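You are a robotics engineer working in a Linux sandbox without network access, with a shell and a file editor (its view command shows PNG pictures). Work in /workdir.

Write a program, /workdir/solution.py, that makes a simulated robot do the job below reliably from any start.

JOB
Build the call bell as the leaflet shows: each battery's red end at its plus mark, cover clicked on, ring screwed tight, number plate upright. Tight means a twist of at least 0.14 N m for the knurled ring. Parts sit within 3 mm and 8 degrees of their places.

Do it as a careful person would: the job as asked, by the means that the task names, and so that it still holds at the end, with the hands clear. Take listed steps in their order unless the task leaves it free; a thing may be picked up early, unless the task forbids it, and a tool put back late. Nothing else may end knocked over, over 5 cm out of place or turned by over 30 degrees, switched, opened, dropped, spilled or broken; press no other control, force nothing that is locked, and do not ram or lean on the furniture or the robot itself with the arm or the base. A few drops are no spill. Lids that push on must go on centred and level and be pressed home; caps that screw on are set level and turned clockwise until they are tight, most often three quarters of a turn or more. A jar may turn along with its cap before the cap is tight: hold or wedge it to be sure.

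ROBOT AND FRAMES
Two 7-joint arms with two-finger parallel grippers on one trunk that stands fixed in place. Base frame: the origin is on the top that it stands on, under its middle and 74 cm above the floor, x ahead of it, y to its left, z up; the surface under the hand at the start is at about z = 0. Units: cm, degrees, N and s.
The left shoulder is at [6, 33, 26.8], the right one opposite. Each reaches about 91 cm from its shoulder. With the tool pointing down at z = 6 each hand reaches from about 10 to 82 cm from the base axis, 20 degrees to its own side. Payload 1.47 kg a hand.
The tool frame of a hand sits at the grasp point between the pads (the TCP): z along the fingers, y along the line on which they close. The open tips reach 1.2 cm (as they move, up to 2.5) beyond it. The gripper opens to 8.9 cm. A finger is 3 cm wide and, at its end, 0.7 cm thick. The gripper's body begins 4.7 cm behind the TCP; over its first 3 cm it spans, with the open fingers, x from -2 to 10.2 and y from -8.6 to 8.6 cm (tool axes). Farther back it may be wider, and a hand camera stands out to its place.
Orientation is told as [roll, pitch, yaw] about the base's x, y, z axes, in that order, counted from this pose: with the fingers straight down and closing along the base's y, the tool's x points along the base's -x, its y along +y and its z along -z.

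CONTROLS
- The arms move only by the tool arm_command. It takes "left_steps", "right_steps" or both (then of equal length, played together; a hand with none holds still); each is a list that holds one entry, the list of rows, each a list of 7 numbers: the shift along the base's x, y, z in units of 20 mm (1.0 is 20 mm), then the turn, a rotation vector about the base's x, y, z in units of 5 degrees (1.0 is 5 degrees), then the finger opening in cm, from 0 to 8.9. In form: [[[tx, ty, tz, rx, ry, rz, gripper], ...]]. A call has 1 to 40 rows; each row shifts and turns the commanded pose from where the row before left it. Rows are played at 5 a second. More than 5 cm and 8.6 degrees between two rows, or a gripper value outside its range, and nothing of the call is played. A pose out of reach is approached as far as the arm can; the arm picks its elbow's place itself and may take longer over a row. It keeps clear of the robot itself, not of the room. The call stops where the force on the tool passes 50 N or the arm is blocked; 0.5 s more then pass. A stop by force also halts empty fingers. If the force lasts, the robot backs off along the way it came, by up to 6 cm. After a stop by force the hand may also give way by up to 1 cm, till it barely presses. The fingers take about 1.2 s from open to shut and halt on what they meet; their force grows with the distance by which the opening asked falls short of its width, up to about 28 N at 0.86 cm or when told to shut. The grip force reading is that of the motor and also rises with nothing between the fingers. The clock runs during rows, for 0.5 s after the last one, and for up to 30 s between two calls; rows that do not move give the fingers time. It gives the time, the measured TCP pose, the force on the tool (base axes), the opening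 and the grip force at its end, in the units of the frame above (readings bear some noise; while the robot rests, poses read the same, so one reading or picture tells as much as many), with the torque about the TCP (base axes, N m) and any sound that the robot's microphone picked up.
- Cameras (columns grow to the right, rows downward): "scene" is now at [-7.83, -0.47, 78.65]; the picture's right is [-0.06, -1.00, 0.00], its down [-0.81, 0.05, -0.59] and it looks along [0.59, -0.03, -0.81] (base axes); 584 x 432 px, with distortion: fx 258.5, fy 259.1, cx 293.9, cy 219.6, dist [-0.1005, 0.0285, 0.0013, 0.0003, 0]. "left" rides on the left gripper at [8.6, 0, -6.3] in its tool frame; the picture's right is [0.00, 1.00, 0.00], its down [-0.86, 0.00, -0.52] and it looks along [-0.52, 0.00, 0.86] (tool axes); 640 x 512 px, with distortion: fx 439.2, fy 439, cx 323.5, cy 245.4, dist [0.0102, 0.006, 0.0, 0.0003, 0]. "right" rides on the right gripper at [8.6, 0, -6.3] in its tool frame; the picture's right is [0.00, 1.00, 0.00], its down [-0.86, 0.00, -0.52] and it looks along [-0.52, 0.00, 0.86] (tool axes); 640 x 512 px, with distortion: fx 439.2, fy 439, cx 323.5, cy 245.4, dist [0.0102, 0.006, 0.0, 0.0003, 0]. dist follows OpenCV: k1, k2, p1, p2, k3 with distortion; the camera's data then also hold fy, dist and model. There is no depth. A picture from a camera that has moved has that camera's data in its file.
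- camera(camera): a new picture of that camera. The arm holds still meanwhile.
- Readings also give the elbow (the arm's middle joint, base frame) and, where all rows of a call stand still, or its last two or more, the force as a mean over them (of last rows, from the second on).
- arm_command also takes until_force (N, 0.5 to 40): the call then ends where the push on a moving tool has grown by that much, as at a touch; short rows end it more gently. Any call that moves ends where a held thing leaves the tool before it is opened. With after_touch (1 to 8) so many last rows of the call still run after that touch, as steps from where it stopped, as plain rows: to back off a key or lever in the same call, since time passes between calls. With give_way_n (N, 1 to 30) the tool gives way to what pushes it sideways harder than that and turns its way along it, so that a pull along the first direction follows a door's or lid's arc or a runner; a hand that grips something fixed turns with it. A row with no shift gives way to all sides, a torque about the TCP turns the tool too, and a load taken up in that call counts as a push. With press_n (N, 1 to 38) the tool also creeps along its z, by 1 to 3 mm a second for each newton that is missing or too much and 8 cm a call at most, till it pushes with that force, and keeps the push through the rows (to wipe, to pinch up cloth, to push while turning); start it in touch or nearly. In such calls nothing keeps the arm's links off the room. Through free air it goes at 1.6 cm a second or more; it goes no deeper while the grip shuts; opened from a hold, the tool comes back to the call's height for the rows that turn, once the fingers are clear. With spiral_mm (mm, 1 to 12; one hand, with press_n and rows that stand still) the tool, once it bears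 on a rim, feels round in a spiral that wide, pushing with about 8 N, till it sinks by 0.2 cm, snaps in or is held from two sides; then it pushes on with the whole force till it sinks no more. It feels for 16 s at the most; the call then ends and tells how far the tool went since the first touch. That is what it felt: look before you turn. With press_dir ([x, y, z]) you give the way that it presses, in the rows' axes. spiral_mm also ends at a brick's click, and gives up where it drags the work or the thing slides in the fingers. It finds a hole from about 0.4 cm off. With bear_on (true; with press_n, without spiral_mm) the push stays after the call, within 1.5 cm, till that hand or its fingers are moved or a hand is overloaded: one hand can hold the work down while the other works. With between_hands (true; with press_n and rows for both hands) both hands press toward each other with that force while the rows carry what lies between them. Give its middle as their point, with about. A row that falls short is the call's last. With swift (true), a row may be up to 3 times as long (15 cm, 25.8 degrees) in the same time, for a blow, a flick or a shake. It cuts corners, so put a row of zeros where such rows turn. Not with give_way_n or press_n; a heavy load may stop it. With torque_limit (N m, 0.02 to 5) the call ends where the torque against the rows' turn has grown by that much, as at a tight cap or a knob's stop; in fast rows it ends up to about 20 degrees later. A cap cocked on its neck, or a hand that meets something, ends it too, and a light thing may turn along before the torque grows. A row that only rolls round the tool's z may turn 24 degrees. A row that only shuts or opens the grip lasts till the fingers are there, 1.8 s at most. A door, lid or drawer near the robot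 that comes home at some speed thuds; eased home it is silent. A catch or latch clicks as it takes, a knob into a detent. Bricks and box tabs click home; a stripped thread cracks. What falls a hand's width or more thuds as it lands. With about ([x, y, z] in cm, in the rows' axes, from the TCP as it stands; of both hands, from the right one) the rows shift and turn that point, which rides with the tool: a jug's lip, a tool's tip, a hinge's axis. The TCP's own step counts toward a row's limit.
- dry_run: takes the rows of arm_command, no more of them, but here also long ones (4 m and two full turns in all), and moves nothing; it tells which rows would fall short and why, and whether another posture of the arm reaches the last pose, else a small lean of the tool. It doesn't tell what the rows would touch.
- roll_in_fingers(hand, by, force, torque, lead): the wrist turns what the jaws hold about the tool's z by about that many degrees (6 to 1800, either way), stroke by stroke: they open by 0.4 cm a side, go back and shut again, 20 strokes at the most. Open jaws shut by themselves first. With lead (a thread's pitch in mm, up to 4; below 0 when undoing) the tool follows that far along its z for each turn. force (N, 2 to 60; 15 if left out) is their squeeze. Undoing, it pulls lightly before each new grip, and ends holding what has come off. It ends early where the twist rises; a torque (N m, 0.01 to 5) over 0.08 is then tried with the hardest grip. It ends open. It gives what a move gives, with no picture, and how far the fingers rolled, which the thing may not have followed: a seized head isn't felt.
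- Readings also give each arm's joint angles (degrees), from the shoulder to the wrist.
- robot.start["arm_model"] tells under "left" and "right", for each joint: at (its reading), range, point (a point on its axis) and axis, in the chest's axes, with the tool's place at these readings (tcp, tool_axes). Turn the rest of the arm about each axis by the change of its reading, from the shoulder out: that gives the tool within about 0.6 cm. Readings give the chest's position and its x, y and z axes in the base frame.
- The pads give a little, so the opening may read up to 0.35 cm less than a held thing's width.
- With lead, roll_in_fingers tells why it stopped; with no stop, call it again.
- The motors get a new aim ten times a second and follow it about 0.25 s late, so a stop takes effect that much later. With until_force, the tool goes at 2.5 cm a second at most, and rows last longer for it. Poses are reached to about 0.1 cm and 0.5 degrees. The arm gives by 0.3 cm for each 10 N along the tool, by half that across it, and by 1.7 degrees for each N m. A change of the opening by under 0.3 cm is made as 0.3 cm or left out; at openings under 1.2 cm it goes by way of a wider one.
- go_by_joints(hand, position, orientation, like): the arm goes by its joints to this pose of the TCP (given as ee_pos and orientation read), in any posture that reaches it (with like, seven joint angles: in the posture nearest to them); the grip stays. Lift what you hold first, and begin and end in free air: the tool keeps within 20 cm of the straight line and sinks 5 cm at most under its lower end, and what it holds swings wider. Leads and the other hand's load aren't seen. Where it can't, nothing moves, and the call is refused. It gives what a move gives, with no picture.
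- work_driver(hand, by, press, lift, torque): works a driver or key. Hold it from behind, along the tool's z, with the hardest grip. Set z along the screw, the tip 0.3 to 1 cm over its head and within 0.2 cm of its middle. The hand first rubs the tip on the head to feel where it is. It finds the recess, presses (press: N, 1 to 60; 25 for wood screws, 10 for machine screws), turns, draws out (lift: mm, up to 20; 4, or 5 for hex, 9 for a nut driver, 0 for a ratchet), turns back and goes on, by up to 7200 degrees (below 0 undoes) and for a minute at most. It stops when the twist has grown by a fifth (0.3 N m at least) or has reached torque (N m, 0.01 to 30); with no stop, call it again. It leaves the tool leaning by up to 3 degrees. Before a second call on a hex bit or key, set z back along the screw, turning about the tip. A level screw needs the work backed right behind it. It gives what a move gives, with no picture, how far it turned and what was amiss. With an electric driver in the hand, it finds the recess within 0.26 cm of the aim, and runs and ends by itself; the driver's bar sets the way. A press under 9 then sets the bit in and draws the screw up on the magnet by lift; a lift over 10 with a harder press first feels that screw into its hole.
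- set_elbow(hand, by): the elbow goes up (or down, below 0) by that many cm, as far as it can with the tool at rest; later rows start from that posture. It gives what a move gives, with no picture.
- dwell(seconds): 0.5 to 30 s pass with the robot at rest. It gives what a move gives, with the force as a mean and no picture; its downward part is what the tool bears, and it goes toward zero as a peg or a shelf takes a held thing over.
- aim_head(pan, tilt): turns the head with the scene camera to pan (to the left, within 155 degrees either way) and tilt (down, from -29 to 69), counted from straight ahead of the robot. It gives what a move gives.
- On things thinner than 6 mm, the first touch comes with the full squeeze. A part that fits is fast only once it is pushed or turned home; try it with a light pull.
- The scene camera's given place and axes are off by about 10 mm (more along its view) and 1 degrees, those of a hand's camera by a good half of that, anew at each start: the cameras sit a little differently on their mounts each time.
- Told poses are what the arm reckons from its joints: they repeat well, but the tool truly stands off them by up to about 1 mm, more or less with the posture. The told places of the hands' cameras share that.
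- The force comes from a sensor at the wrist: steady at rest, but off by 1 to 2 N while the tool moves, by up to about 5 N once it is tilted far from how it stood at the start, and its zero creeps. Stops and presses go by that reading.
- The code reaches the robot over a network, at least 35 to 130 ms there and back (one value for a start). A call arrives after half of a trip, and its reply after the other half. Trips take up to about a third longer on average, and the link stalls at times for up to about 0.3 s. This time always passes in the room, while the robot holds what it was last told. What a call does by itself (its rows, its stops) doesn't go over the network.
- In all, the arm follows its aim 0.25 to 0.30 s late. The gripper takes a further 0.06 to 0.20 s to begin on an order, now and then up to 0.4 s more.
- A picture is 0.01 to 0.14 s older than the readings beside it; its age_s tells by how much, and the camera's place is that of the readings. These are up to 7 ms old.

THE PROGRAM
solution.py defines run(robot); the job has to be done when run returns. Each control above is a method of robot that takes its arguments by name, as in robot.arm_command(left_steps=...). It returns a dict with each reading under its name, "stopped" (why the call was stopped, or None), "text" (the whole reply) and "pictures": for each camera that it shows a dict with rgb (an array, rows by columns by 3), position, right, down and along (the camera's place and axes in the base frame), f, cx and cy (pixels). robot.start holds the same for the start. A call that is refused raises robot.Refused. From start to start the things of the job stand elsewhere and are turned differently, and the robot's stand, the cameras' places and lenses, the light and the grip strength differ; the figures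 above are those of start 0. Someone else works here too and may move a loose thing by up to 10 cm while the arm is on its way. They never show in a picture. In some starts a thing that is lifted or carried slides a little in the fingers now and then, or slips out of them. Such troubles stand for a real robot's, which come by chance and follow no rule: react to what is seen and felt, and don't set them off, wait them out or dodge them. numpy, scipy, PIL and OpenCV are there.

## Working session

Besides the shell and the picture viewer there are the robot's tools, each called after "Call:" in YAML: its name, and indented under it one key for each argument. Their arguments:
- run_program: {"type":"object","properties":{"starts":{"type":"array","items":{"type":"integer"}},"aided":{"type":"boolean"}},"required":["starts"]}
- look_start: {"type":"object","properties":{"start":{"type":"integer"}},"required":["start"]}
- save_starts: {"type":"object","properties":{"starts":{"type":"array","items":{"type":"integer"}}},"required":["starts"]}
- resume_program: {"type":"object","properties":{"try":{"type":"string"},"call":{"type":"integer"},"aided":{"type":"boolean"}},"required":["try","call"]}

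Start 0 reads:
clock: 0.0
left_ee_pos: [43.8, 27.53, 26.44]
left_orientation: [0.0, -0.1, 0.0]
left_ft_force: [0.0, 0.0, 0.0]
left_moment: [0.0, 0.0, 0.0]
left_grip_width: 8.88
left_finger_force: 0.0
left_joint angles: [57.7, -25.7, -42.4, 128.8, -18.0, 71.6, -155.9]
left_elbow: [4.1, 42.7, 54.89]
right_ee_pos: [45.44, -8.74, 26.74]
right_orientation: [0.0, 0.0, 0.0]
right_ft_force: [0.0, 0.0, 0.0]
right_moment: [0.0, 0.0, 0.0]
right_grip_width: 8.88
right_finger_force: 0.0
right_joint angles: [27.4, -2.6, 4.1, 113.3, 0.2, 69.2, -148.6]
right_elbow: [9.3, -30.91, 56.29]
chest position: [0.01, 0.0, 26.8]
chest axes: [[1.0, 0.0, 0.0], [0.0, 1.0, 0.0], [0.0, 0.0, 1.0]]
head pan, tilt: [-3.3, 54.1]
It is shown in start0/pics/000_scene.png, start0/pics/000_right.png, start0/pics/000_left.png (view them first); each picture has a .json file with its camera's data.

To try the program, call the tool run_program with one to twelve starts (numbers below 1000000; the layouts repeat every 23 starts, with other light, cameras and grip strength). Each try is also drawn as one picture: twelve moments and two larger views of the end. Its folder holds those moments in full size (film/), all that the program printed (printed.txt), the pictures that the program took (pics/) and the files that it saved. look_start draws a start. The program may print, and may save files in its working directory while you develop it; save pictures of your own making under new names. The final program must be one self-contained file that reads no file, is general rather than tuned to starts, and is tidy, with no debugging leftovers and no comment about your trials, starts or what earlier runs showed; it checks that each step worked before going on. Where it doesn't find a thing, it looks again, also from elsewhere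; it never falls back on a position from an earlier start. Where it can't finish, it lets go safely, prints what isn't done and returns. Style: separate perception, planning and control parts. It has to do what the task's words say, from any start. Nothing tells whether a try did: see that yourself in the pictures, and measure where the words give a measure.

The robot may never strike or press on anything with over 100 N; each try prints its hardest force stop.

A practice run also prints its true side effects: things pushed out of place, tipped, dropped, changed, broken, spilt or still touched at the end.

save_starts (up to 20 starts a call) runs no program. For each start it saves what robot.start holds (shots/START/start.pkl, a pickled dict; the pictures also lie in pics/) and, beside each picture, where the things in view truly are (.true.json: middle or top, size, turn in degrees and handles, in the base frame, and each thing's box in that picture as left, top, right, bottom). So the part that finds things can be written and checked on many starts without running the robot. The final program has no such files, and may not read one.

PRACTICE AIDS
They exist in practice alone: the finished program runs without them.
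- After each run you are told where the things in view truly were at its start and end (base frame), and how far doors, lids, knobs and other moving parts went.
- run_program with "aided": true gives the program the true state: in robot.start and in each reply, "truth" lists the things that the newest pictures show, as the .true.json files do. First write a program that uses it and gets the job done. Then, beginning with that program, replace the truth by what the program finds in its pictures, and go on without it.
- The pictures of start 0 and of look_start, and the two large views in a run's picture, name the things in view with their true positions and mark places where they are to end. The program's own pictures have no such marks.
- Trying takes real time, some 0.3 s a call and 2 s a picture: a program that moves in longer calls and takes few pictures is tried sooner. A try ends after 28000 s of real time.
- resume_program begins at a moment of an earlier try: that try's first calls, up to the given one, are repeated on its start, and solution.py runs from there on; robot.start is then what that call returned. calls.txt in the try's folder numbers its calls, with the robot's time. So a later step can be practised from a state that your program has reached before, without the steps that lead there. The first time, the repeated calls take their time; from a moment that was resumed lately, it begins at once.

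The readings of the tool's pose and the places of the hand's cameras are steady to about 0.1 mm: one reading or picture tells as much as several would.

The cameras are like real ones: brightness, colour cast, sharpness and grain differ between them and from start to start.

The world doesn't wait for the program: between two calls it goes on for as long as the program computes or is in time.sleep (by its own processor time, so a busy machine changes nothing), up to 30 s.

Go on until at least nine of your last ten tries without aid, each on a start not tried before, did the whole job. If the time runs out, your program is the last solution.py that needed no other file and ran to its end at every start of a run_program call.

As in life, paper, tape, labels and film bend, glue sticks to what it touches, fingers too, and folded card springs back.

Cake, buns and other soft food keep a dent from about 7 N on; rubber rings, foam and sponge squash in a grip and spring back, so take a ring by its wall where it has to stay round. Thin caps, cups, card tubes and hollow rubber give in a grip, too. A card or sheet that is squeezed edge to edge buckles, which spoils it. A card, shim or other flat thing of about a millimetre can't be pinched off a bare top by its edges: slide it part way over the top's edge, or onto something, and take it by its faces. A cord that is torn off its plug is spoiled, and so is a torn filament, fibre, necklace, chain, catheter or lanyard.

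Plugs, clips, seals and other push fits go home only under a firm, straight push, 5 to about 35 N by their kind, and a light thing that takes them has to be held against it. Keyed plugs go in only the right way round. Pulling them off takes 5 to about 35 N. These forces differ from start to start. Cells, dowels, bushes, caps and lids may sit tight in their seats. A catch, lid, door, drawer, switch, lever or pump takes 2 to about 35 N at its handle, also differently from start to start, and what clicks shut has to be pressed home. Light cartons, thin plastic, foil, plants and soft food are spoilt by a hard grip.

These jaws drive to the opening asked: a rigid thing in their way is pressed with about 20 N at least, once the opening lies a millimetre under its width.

```bash
cd /workdir; ls -laR . | head -50; cat start0/pics/*.json; nproc; free -g; python3 -c "import cv2, numpy, scipy; print(cv2.__version__, numpy.__version__, scipy.__version__)"; pip list 2>/dev/null
```

```text
.:
total 16
drwxr-xr-x  4 agent agent 4096 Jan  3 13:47 .
drwxr-xr-x 22 root  root  4096 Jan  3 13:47 ..
drwxr-xr-x  2 agent agent 4096 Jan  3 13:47 pics
drwxr-xr-x  3 agent agent 4096 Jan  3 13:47 start0

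./pics:
total 8
drwxr-xr-x 2 agent agent 4096 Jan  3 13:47 .
drwxr-xr-x 4 agent agent 4096 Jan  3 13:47 ..

./start0:
total 12
drwxr-xr-x 3 agent agent 4096 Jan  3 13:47 .
drwxr-xr-x 4 agent agent 4096 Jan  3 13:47 ..
drwxr-xr-x 2 agent agent 4096 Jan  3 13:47 pics

./start0/pics:
total 1120
drwxr-xr-x 2 agent agent   4096 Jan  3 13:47 .
drwxr-xr-x 3 agent agent   4096 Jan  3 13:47 ..
-rw-r--r-- 1 agent agent    264 Jan  1  1970 000_left.json
-rw-r--r-- 1 agent agent 301529 Jan  1  1970 000_left.png
-rw-r--r-- 1 agent agent    265 Jan  1  1970 000_right.json
-rw-r--r-- 1 agent agent 464703 Jan  1  1970 000_right.png
-rw-r--r-- 1 agent agent    274 Jan  1  1970 000_scene.json
-rw-r--r-- 1 agent agent 354707 Jan  1  1970 000_scene.png
{"position": [35.13, 27.42, 32.85], "right": [-0.0002, 1.0, 0.0003], "down": [0.8557, 0.0001, 0.5175], "along": [0.5175, 0.0003, -0.8557], "f": 439.2, "cx": 323.5, "cy": 245.4, "fy": 439.0, "dist": [0.0102, 0.006, 0.0, 0.0003, 0], "model": "radial", "age_s": 0.02}{"position": [36.91, -8.77, 33.03], "right": [-0.0004, 1.0, 0.0005], "down": [0.8563, 0.0001, 0.5164], "along": [0.5164, 0.0006, -0.8563], "f": 439.2, "cx": 323.5, "cy": 245.4, "fy": 439.0, "dist": [0.0102, 0.006, 0.0, 0.0003, 0], "model": "radial", "age_s": 0.019}{"position": [-7.83, -0.47, 78.65], "right": [-0.0577, -0.9983, 0.0], "down": [-0.8088, 0.0467, -0.5862], "along": [0.5852, -0.0338, -0.8102], "f": 258.5, "cx": 293.9, "cy": 219.6, "fy": 259.1, "dist": [-0.1005, 0.0285, 0.0013, 0.0003, 0], "model": "radial", "age_s": 0.021}2
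               total        used        free      shared  buff/cache   available
Mem:               3           0           3           0           0           3
Swap:              0           0           0
4.12.0 2.3.5 1.16.1
```

View /workdir/start0/pics/000_scene.png

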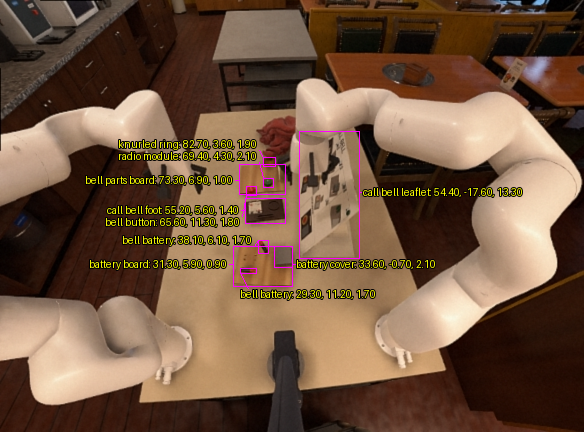

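View /workdir/start0/pics/000_right.png

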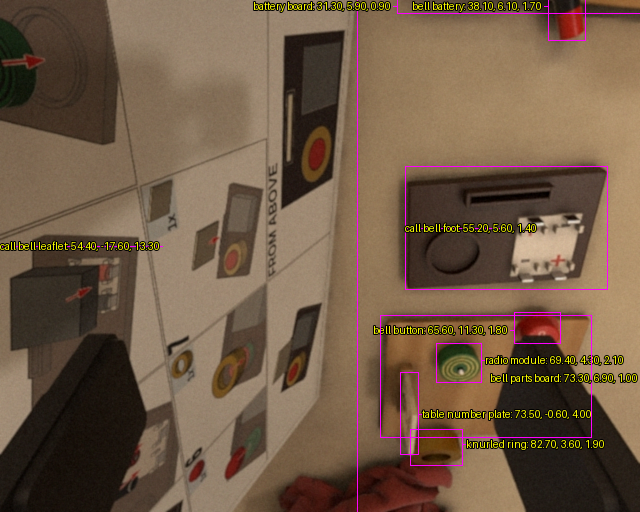

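View /workdir/start0/pics/000_left.png

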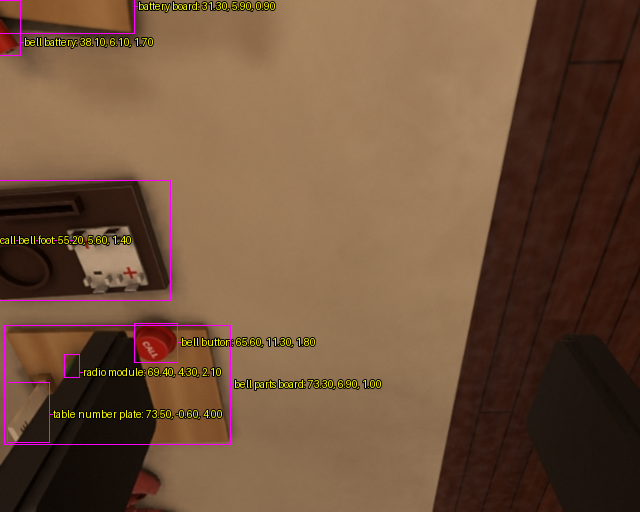

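Call:
save_starts:
  starts: [0,1,2,3,4,5,6,7,8,9,10,11,12,13,14,15,16,17,18,19]

```text
shots/0: start.pkl, pics/000_scene.true.json, pics/000_right.true.json, pics/000_left.true.json
shots/1: start.pkl, pics/000_scene.true.json, pics/000_right.true.json, pics/000_left.true.json
shots/2: start.pkl, pics/000_scene.true.json, pics/000_right.true.json, pics/000_left.true.json
shots/3: start.pkl, pics/000_scene.true.json, pics/000_right.true.json, pics/000_left.true.json
shots/4: start.pkl, pics/000_scene.true.json, pics/000_right.true.json, pics/000_left.true.json
shots/5: start.pkl, pics/000_scene.true.json, pics/000_right.true.json, pics/000_left.true.json
shots/6: start.pkl, pics/000_scene.true.json, pics/000_right.true.json, pics/000_left.true.json
shots/7: start.pkl, pics/000_scene.true.json, pics/000_right.true.json, pics/000_left.true.json
shots/8: start.pkl, pics/000_scene.true.json, pics/000_right.true.json, pics/000_left.true.json
shots/9: start.pkl, pics/000_scene.true.json, pics/000_right.true.json, pics/000_left.true.json
shots/10: start.pkl, pics/000_scene.true.json, pics/000_right.true.json, pics/000_left.true.json
shots/11: start.pkl, pics/000_scene.true.json, pics/000_right.true.json, pics/000_left.true.json
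shots/12: start.pkl, pics/000_scene.true.json, pics/000_right.true.json, pics/000_left.true.json
shots/13: start.pkl, pics/000_scene.true.json, pics/000_right.true.json, pics/000_left.true.json
shots/14: start.pkl, pics/000_scene.true.json, pics/000_right.true.json, pics/000_left.true.json
shots/15: start.pkl, pics/000_scene.true.json, pics/000_right.true.json, pics/000_left.true.json
shots/16: start.pkl, pics/000_scene.true.json, pics/000_right.true.json, pics/000_left.true.json
shots/17: start.pkl, pics/000_scene.true.json, pics/000_right.true.json, pics/000_left.true.json
shots/18: start.pkl, pics/000_scene.true.json, pics/000_right.true.json, pics/000_left.true.json
shots/19: start.pkl, pics/000_scene.true.json, pics/000_right.true.json, pics/000_left.true.json
```

Call:
look_start:
  start: 1

```text
clock: 0.0
left_ee_pos: [40.19, 33.18, 34.12]
left_orientation: [0.0, 0.0, 0.0]
left_ft_force: [0.0, 0.0, 0.0]
left_moment: [0.0, 0.0, 0.0]
left_grip_width: 8.9
left_finger_force: 0.0
left_joint angles: [-52.0, -35.9, 36.9, 122.6, 20.6, 87.6, 158.4]
left_elbow: [0.0, 20.2, 53.0]
right_ee_pos: [38.56, -6.48, 31.92]
right_orientation: [-0.1, 0.0, 0.2]
right_ft_force: [0.0, 0.0, 0.0]
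right_moment: [0.0, 0.0, 0.0]
right_grip_width: 8.9
right_finger_force: 0.1
right_joint angles: [39.4, -11.5, -0.2, 114.2, -0.1, 77.4, -140.9]
right_elbow: [5.51, -33.53, 56.59]
chest position: [0.01, -0.0, 26.8]
chest axes: [[1.0, 0.0003, 0.0], [-0.0003, 1.0, 0.0], [0.0, 0.0, 1.0]]
head pan, tilt: [28.8, 47.3]
pictures: runs/002_start1/pics/000_scene.png, runs/002_start1/pics/000_right.png, runs/002_start1/pics/000_left.png
```

```bash
cd /workdir; cat shots/0/pics/000_scene.true.json; echo; cat shots/0/pics/000_right.true.json; echo; python3 -c "
import pickle
d=pickle.load(open('shots/0/start.pkl','rb'))
for k,v in d.items():
    if k=='pictures':
        for c,p in v.items(): print(c,{a:(b if a!='rgb' else b.shape) for a,b in p.items()})
    else: print(k,':',v)
"
```

```text
{"time_s": 0.0, "things": [{"name": "call bell foot", "centre": [55.2, 5.6, 1.4], "size": [15.0, 10.0, 2.7], "yaw": 95.0, "tilt": 0, "foot_top_z": [0.0, 2.7], "box": [245, 198, 285, 223]}, {"name": "bell battery", "centre": [38.1, 6.1, 1.7], "size": [1.4, 5.0, 1.4], "yaw": -65.0, "tilt": 0, "foot_top_z": [1.0, 2.4], "box": [258, 240, 268, 253]}, {"name": "bell battery", "centre": [29.3, 11.2, 1.7], "size": [1.4, 5.0, 1.4], "yaw": 174.0, "tilt": 0, "foot_top_z": [1.0, 2.4], "box": [240, 268, 256, 273]}, {"name": "radio module", "centre": [69.4, 4.3, 2.1], "size": [3.9, 3.9, 2.1], "yaw": -167.0, "tilt": 0, "foot_top_z": [1.0, 3.1], "box": [263, 178, 273, 187]}, {"name": "bell button", "centre": [65.6, 11.3, 1.8], "size": [3.9, 3.9, 1.5], "yaw": 20.0, "tilt": 0, "foot_top_z": [1.0, 2.5], "box": [246, 186, 256, 195]}, {"name": "table number plate", "centre": [73.5, -0.6, 4.0], "size": [5.8, 0.5, 6.0], "yaw": -178.0, "tilt": 0, "foot_top_z": [1.0, 7.0]}, {"name": "battery cover", "centre": [33.6, -0.7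, 2.1], "size": [5.6, 6.4, 2.2], "yaw": -89.0, "tilt": 0, "foot_top_z": [1.0, 3.2], "box": [274, 246, 292, 267]}, {"name": "knurled ring", "centre": [82.7, 3.6, 1.9], "size": [5.6, 5.6, 2.2], "yaw": 12.0, "tilt": 18, "foot_top_z": [-0.2, 3.9], "box": [263, 157, 275, 166]}, {"name": "call bell leaflet", "centre": [54.4, -17.6, 13.3], "size": [42.0, 19.3, 26.5], "yaw": 176.0, "tilt": 0, "foot_top_z": [0.0, 26.5], "box": [299, 131, 359, 258]}, {"name": "battery board", "centre": [31.3, 5.9, 0.9], "size": [14.0, 19.0, 1.7], "yaw": 174.0, "tilt": 0, "foot_top_z": [0.0, 1.7], "box": [233, 246, 292, 286]}, {"name": "bell parts board", "centre": [73.3, 6.9, 1.0], "size": [17.0, 19.0, 2.0], "yaw": -178.0, "tilt": 0, "foot_top_z": [0.0, 2.0], "box": [239, 164, 285, 194]}]}
{"time_s": 0.0, "things": [{"name": "call bell foot", "centre": [55.2, 5.6, 1.4], "size": [15.0, 10.0, 2.7], "yaw": 95.0, "tilt": 0, "foot_top_z": [0.0, 2.7], "box": [405, 166, 607, 289]}, {"name": "bell battery", "centre": [38.1, 6.1, 1.7], "size": [1.4, 5.0, 1.4], "yaw": -65.0, "tilt": 0, "foot_top_z": [1.0, 2.4], "box": [548, -24, 585, 40]}, {"name": "bell battery", "centre": [29.3, 11.2, 1.7], "size": [1.4, 5.0, 1.4], "yaw": 174.0, "tilt": 0, "foot_top_z": [1.0, 2.4]}, {"name": "radio module", "centre": [69.4, 4.3, 2.1], "size": [3.9, 3.9, 2.1], "yaw": -167.0, "tilt": 0, "foot_top_z": [1.0, 3.1], "box": [436, 343, 481, 382]}, {"name": "bell button", "centre": [65.6, 11.3, 1.8], "size": [3.9, 3.9, 1.5], "yaw": 20.0, "tilt": 0, "foot_top_z": [1.0, 2.5], "box": [514, 312, 560, 343]}, {"name": "table number plate", "centre": [73.5, -0.6, 4.0], "size": [5.8, 0.5, 6.0], "yaw": -178.0, "tilt": 0, "foot_top_z": [1.0, 7.0], "box": [400, 372, 418, 454]}, {"name": "battery cover", "centre": [33.6, -0.7, 2.1], "size": [5.6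, 6.4, 2.2], "yaw": -89.0, "tilt": 0, "foot_top_z": [1.0, 3.2]}, {"name": "knurled ring", "centre": [82.7, 3.6, 1.9], "size": [5.6, 5.6, 2.2], "yaw": 12.0, "tilt": 18, "foot_top_z": [-0.2, 3.9], "box": [410, 429, 462, 465]}, {"name": "call bell leaflet", "centre": [54.4, -17.6, 13.3], "size": [42.0, 19.3, 26.5], "yaw": 176.0, "tilt": 0, "foot_top_z": [0.0, 26.5], "box": [-15, -25, 357, 516]}, {"name": "battery board", "centre": [31.3, 5.9, 0.9], "size": [14.0, 19.0, 1.7], "yaw": 174.0, "tilt": 0, "foot_top_z": [0.0, 1.7], "box": [397, -25, 662, 13]}, {"name": "bell parts board", "centre": [73.3, 6.9, 1.0], "size": [17.0, 19.0, 2.0], "yaw": -178.0, "tilt": 0, "foot_top_z": [0.0, 2.0], "box": [380, 315, 591, 437]}]}
stopped : None
text : clock: 0.0
left_ee_pos: [43.8, 27.53, 26.44]
left_orientation: [0.0, -0.1, 0.0]
left_ft_force: [0.0, 0.0, 0.0]
left_moment: [0.0, 0.0, 0.0]
left_grip_width: 8.88
left_finger_force: 0.0
left_joint angles: [57.7, -25.7, -42.4, 128.8, -18.0, 71.6, -155.9]
left_elbow: [4.1, 42.7, 54.89]
right_ee_pos: [45.44, -8.74, 26.74]
right_orientation: [0.0, 0.0, 0.0]
right_ft_force: [0.0, 0.0, 0.0]
right_moment: [0.0, 0.0, 0.0]
right_grip_width: 8.88
right_finger_force: 0.0
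right_joint angles: [27.4, -2.6, 4.1, 113.3, 0.2, 69.2, -148.6]
right_elbow: [9.3, -30.91, 56.29]
chest position: [0.01, 0.0, 26.8]
chest axes: [[1.0, 0.0, 0.0], [0.0, 1.0, 0.0], [0.0, 0.0, 1.0]]
head pan, tilt: [-3.3, 54.1]
clock : 0.0
left_ee_pos : [43.8, 27.53, 26.44]
left_orientation : [0.0, -0.1, 0.0]
left_ft_force : [0.0, 0.0, 0.0]
left_moment : [0.0, 0.0, 0.0]
left_grip_width : 8.88
left_finger_force : 0.0
left_joint angles : [57.7, -25.7, -42.4, 128.8, -18.0, 71.6, -155.9]
left_elbow : [4.1, 42.7, 54.89]
right_ee_pos : [45.44, -8.74, 26.74]
right_orientation : [0.0, 0.0, 0.0]
right_ft_force : [0.0, 0.0, 0.0]
right_moment : [0.0, 0.0, 0.0]
right_grip_width : 8.88
right_finger_force : 0.0
right_joint angles : [27.4, -2.6, 4.1, 113.3, 0.2, 69.2, -148.6]
right_elbow : [9.3, -30.91, 56.29]
chest position : [0.01, 0.0, 26.8]
chest axes : [[1.0, 0.0, 0.0], [0.0, 1.0, 0.0], [0.0, 0.0, 1.0]]
head pan, tilt : [-3.3, 54.1]
scene {'position': array([-7.83, -0.47, 78.65]), 'right': array([-0.0577, -0.9983,  0.    ]), 'down': array([-0.8088,  0.0467, -0.5862]), 'along': array([ 0.5852, -0.0338, -0.8102]), 'f': 258.5, 'cx': 293.9, 'cy': 219.6, 'fy': 259.1, 'dist': array([-0.1005,  0.0285,  0.0013,  0.0003,  0.    ]), 'model': 'radial', 'age_s': 0.021, 'rgb': (432, 584, 3)}
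right {'position': array([36.91, -8.77, 33.03]), 'right': array([-4.e-04,  1.e+00,  5.e-04]), 'down': array([8.563e-01, 1.000e-04, 5.164e-01]), 'along': array([ 5.164e-01,  6.000e-04, -8.563e-01]), 'f': 439.2, 'cx': 323.5, 'cy': 245.4, 'fy': 439.0, 'dist': array([0.0102, 0.006 , 0.    , 0.0003, 0.    ]), 'model': 'radial', 'age_s': 0.019, 'rgb': (512, 640, 3)}
left {'position': array([35.13, 27.42, 32.85]), 'right': array([-2.e-04,  1.e+00,  3.e-04]), 'down': array([8.557e-01, 1.000e-04, 5.175e-01]), 'along': array([ 5.175e-01,  3.000e-04, -8.557e-01]), 'f': 439.2, 'cx': 323.5, 'cy': 245.4, 'fy': 439.0, 'dist': array([0.0102, 0.006 , 0.    , 0.0003, 0.    ]), 'model': 'radial', 'age_s': 0.02, 'rgb': (512, 640, 3)}
arm_model : {'left': {'at': [57.72, -25.71, -42.38, 128.77, -17.96, 71.63, -155.88], 'range': [[-175.0, 175.0], [-116.0, 118.0], [-175.0, 175.0], [-3.0, 181.0], [-175.0, 175.0], [-95.0, 178.0], [-175.0, 175.0]], 'point': [[6.0, 33.0, 0.0], [6.0, 33.0, 0.0], [-0.79, 43.75, 26.4], [4.07, 42.68, 28.08], [36.84, 30.64, 24.32], [36.84, 30.64, 24.32], [43.78, 27.54, 14.63]], 'axis': [[0.0, 0.0, -1.0], [0.8454, 0.5341, 0.0], [0.2317, -0.3668, -0.901], [0.3001, 0.908, -0.2925], [-0.8666, 0.3877, 0.3143], [0.4084, 0.9128, 0.0003], [-0.001, 0.0001, 1.0]], 'slides': [False, False, False, False, False, False, False], 'tcp': [43.8, 27.53, -0.35], 'tool_axes': [[-1.0, -0.0002, -0.001], [-0.0002, 1.0, -0.0001], [0.001, -0.0001, -1.0]]}, 'right': {'at': [27.39, -2.59, 4.13, 113.35, 0.2, 69.22, -148.57], 'range': [[-175.0, 175.0], [-116.0, 118.0], [-175.0, 175.0], [-3.0, 181.0], [-175.0, 175.0], [-95.0, 178.0], [-175.0, 175.0]], 'point': [[6.0, -33.0, 0.0], [6.0, -33.0, 0.0], [4.83, -33.61, 29.27], [9.3, -30.87, 29.51], [38.95, -12.7, 24.61], [38.95, -12.7, 24.61], [45.44, -8.74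, 14.91]], 'axis': [[0.0, 0.0, 1.0], [-0.46, 0.8879, 0.0], [-0.04, -0.0207, 0.999], [-0.5227, 0.8525, -0.0032], [0.7977, 0.4877, -0.3546], [-0.5216, 0.8532, 0.0], [0.0001, 0.0, -1.0]], 'slides': [False, False, False, False, False, False, False], 'tcp': [45.44, -8.74, -0.07], 'tool_axes': [[-1.0, -0.0002, -0.0001], [-0.0002, 1.0, 0.0], [0.0001, 0.0, -1.0]]}}
```

Call:
save_starts:
  starts: [20,21,22,23,24,25,26,27,28,29,30,31,32,33,34,35,36,37,38,39]

```text
shots/20: start.pkl, pics/000_scene.true.json, pics/000_right.true.json, pics/000_left.true.json
shots/21: start.pkl, pics/000_scene.true.json, pics/000_right.true.json, pics/000_left.true.json
shots/22: start.pkl, pics/000_scene.true.json, pics/000_right.true.json, pics/000_left.true.json
shots/23: start.pkl, pics/000_scene.true.json, pics/000_right.true.json, pics/000_left.true.json
shots/24: start.pkl, pics/000_scene.true.json, pics/000_right.true.json, pics/000_left.true.json
shots/25: start.pkl, pics/000_scene.true.json, pics/000_right.true.json, pics/000_left.true.json
shots/26: start.pkl, pics/000_scene.true.json, pics/000_right.true.json, pics/000_left.true.json
shots/27: start.pkl, pics/000_scene.true.json, pics/000_right.true.json, pics/000_left.true.json
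shots/28: start.pkl, pics/000_scene.true.json, pics/000_right.true.json, pics/000_left.true.json
shots/29: start.pkl, pics/000_scene.true.json, pics/000_right.true.json, pics/000_left.true.json
shots/30: start.pkl, pics/000_scene.true.json, pics/000_right.true.json, pics/000_left.true.json
shots/31: start.pkl, pics/000_scene.true.json, pics/000_right.true.json, pics/000_left.true.json
shots/32: start.pkl, pics/000_scene.true.json, pics/000_right.true.json, pics/000_left.true.json
shots/33: start.pkl, pics/000_scene.true.json, pics/000_right.true.json, pics/000_left.true.json
shots/34: start.pkl, pics/000_scene.true.json, pics/000_right.true.json, pics/000_left.true.json
shots/35: start.pkl, pics/000_scene.true.json, pics/000_right.true.json, pics/000_left.true.json
shots/36: start.pkl, pics/000_scene.true.json, pics/000_right.true.json, pics/000_left.true.json
start 37: the simulator could not run this start; take another
shots/38: start.pkl, pics/000_scene.true.json, pics/000_right.true.json, pics/000_left.true.json
shots/39: start.pkl, pics/000_scene.true.json, pics/000_right.true.json, pics/000_left.true.json
```

View /workdir/runs/002_start1/pics/000_scene.png

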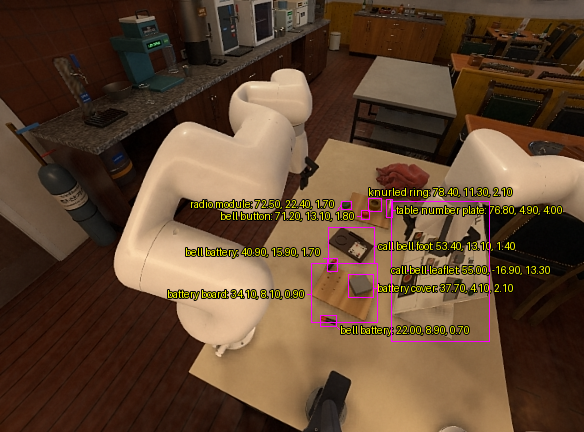

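```bash
cd /workdir; cat > tab.py <<'E'
import json,pickle,glob,os,sys
for s in range(40):
    if not os.path.exists(f'shots/{s}/start.pkl'): continue
    d=pickle.load(open(f'shots/{s}/start.pkl','rb'))
    th={}
    for c in ['scene','right','left']:
        for t in json.load(open(f'shots/{s}/pics/000_{c}.true.json'))['things']:
            th[(t['name'],tuple(t['centre']))]=t
    print('START',s,'L',d['left_ee_pos'],'R',d['right_ee_pos'],d['head pan, tilt'],d['chest position'])
    if s<24:
      for k in sorted(th):
        t=th[k]; print('   %-20s'%t['name'],t['centre'],t['size'],t['yaw'],t['tilt'],t['foot_top_z'])
E
python3 tab.py
```

```text
START 0 L [43.8, 27.53, 26.44] R [45.44, -8.74, 26.74] [-3.3, 54.1] [0.01, 0.0, 26.8]
   battery board        [31.3, 5.9, 0.9] [14.0, 19.0, 1.7] 174.0 0 [0.0, 1.7]
   battery cover        [33.6, -0.7, 2.1] [5.6, 6.4, 2.2] -89.0 0 [1.0, 3.2]
   bell battery         [29.3, 11.2, 1.7] [1.4, 5.0, 1.4] 174.0 0 [1.0, 2.4]
   bell battery         [38.1, 6.1, 1.7] [1.4, 5.0, 1.4] -65.0 0 [1.0, 2.4]
   bell button          [65.6, 11.3, 1.8] [3.9, 3.9, 1.5] 20.0 0 [1.0, 2.5]
   bell parts board     [73.3, 6.9, 1.0] [17.0, 19.0, 2.0] -178.0 0 [0.0, 2.0]
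   call bell foot       [55.2, 5.6, 1.4] [15.0, 10.0, 2.7] 95.0 0 [0.0, 2.7]
   call bell leaflet    [54.4, -17.6, 13.3] [42.0, 19.3, 26.5] 176.0 0 [0.0, 26.5]
   knurled ring         [82.7, 3.6, 1.9] [5.6, 5.6, 2.2] 12.0 18 [-0.2, 3.9]
   radio module         [69.4, 4.3, 2.1] [3.9, 3.9, 2.1] -167.0 0 [1.0, 3.1]
   table number plate   [73.5, -0.6, 4.0] [5.8, 0.5, 6.0] -178.0 0 [1.0, 7.0]
START 1 L [40.19, 33.18, 34.12] R [38.56, -6.48, 31.92] [28.8, 47.3] [0.01, -0.0, 26.8]
   battery board        [34.1, 8.1, 0.9] [14.0, 19.0, 1.7] -180.0 0 [0.0, 1.7]
   battery cover        [37.7, 4.1, 2.1] [5.6, 6.4, 2.2] 46.0 0 [1.0, 3.2]
   bell battery         [22.0, 8.9, 0.7] [1.4, 5.0, 1.4] 8.0 6 [0.0, 1.5]
   bell battery         [40.9, 15.9, 1.7] [1.4, 5.0, 1.4] -98.0 0 [1.0, 2.4]
   bell button          [71.2, 13.1, 1.8] [3.9, 3.9, 1.5] -62.0 0 [1.0, 2.5]
   call bell foot       [53.4, 13.1, 1.4] [15.0, 10.0, 2.7] -102.0 0 [0.0, 2.7]
   call bell leaflet    [55.0, -16.9, 13.3] [42.0, 19.3, 26.5] -177.0 0 [0.0, 26.5]
   knurled ring         [78.4, 11.3, 2.1] [5.6, 5.6, 2.2] -81.0 0 [1.0, 3.2]
   radio module         [72.5, 22.4, 1.7] [3.9, 3.9, 2.1] -56.0 25 [-0.3, 3.8]
   table number plate   [76.8, 4.9, 4.0] [5.8, 0.5, 6.0] -173.0 0 [1.0, 7.0]
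START 2 L [50.07, 9.1, 26.46] R [56.61, -30.78, 25.17] [1.6, 65.9] [0.01, -0.0, 26.81]
   battery board        [26.4, -15.8, 0.9] [14.0, 19.0, 1.7] -96.0 0 [0.0, 1.7]
   battery cover        [27.0, -20.9, 2.1] [5.6, 6.4, 2.2] 38.0 0 [1.0, 3.2]
   bell battery         [13.6, -8.9, 0.7] [1.4, 5.0, 1.4] 132.0 12 [-0.1, 1.5]
   bell battery         [17.3, -29.0, 0.7] [1.4, 5.0, 1.4] 85.0 140 [-0.3, 1.7]
   bell button          [35.3, 14.5, 1.6] [3.9, 3.9, 1.5] -131.0 28 [-0.4, 3.5]
   bell parts board     [27.5, 24.3, 1.0] [17.0, 19.0, 2.0] -95.0 0 [0.0, 2.0]
   call bell foot       [19.9, 3.1, 1.4] [15.0, 10.0, 2.7] -128.0 0 [0.0, 2.7]
   call bell leaflet    [52.4, 7.5, 13.3] [42.0, 19.3, 26.5] -100.0 0 [0.0, 26.5]
   knurled ring         [25.3, 29.9, 2.1] [5.6, 5.6, 2.2] 39.0 0 [1.0, 3.2]
   radio module         [17.0, 22.0, 1.8] [3.9, 3.9, 2.1] 7.0 28 [-0.2, 3.8]
   table number plate   [35.0, 23.6, 4.0] [5.8, 0.5, 6.0] -95.0 0 [1.0, 7.0]
START 3 L [39.81, 35.63, 28.62] R [51.32, -1.48, 26.54] [15.9, 52.7] [0.01, -0.01, 26.78]
   battery board        [30.5, 13.6, 0.9] [14.0, 19.0, 1.7] -175.0 0 [0.0, 1.7]
   battery cover        [34.5, 10.4, 2.1] [5.6, 6.4, 2.2] -64.0 0 [1.0, 3.2]
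   bell battery         [27.6, 18.4, 1.7] [1.4, 5.0, 1.4] -175.0 0 [1.0, 2.4]
   bell battery         [35.1, 23.2, 1.7] [1.4, 5.0, 1.4] -148.0 0 [1.0, 2.4]
   bell button          [78.9, 13.9, 1.8] [3.9, 3.9, 1.5] 67.0 0 [1.0, 2.5]
   bell parts board     [70.9, 17.4, 1.0] [17.0, 19.0, 2.0] -176.0 0 [0.0, 2.0]
   call bell foot       [49.2, 17.4, 1.4] [15.0, 10.0, 2.7] 174.0 0 [0.0, 2.7]
   call bell leaflet    [52.9, -6.4, 13.3] [42.0, 19.3, 26.5] -176.0 0 [0.0, 26.5]
   knurled ring         [71.0, 16.4, 2.1] [5.6, 5.6, 2.2] -176.0 0 [1.0, 3.2]
   radio module         [63.9, 25.8, 2.1] [3.9, 3.9, 2.1] -149.0 0 [1.0, 3.1]
   table number plate   [71.4, 9.9, 4.0] [5.8, 0.5, 6.0] -176.0 0 [1.0, 7.0]
START 4 L [44.82, 43.88, 33.14] R [46.18, -3.39, 33.97] [15.7, 61.9] [-0.01, 0.01, 26.81]
   battery board        [19.4, 8.8, 0.9] [14.0, 19.0, 1.7] 180.0 0 [0.0, 1.7]
   battery cover        [26.0, -0.4, 1.8] [5.6, 6.4, 2.2] 96.0 10 [0.0, 3.6]
   bell battery         [6.8, 3.1, 0.7] [1.4, 5.0, 1.4] 59.0 108 [-0.2, 1.6]
   bell battery         [19.9, 25.5, 0.7] [1.4, 5.0, 1.4] -109.0 133 [-0.3, 1.7]
   bell button          [67.4, 15.7, 1.5] [3.9, 3.9, 1.5] -2.0 26 [0.0, 3.1]
   bell parts board     [58.0, 11.4, 1.0] [17.0, 19.0, 2.0] 176.0 0 [0.0, 2.0]
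   call bell foot       [39.1, 14.2, 1.4] [15.0, 10.0, 2.7] -172.0 0 [0.0, 2.7]
   call bell leaflet    [39.5, -17.4, 13.3] [42.0, 19.3, 26.5] 173.0 0 [0.0, 26.5]
   knurled ring         [52.7, 11.6, 2.1] [5.6, 5.6, 2.2] -91.0 0 [1.0, 3.2]
   radio module         [61.4, 18.5, 2.1] [3.9, 3.9, 2.1] 65.0 0 [1.0, 3.1]
   table number plate   [57.4, 3.9, 4.0] [5.8, 0.5, 6.0] 176.0 0 [1.0, 7.0]
START 5 L [45.02, 10.9, 27.63] R [36.69, -28.22, 31.67] [-9.5, 62.0] [0.0, -0.01, 26.81]
   battery board        [26.7, -20.4, 0.9] [14.0, 19.0, 1.7] -92.0 0 [0.0, 1.7]
   battery cover        [30.9, -24.2, 2.1] [5.6, 6.4, 2.2] 20.0 0 [1.0, 3.2]
   bell battery         [12.5, -23.0, 0.7] [1.4, 5.0, 1.4] -149.0 34 [-0.2, 1.7]
   bell battery         [16.4, -34.3, 0.7] [1.4, 5.0, 1.4] -98.0 169 [-0.1, 1.5]
   bell button          [32.9, 26.4, 1.8] [3.9, 3.9, 1.5] 108.0 0 [1.0, 2.5]
   bell parts board     [28.0, 18.1, 1.0] [17.0, 19.0, 2.0] -92.0 0 [0.0, 2.0]
   call bell foot       [20.5, -2.7, 1.4] [15.0, 10.0, 2.7] 128.0 0 [0.0, 2.7]
   call bell leaflet    [52.3, -0.2, 13.3] [42.0, 19.3, 26.5] -81.0 0 [0.0, 26.5]
   knurled ring         [29.0, 18.1, 2.1] [5.6, 5.6, 2.2] -92.0 0 [1.0, 3.2]
   radio module         [20.9, 17.1, 2.1] [3.9, 3.9, 2.1] 23.0 0 [1.0, 3.1]Traceback (most recent call last):
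  File "/workdir/tab.py", line 12, in <module>
    t=th[k]; print('   %-20s'%t['name'],t['centre'],t['size'],t['yaw'],t['tilt'],t['foot_top_z'])
                                                    ~^^^^^^^^
KeyError: 'size'
```

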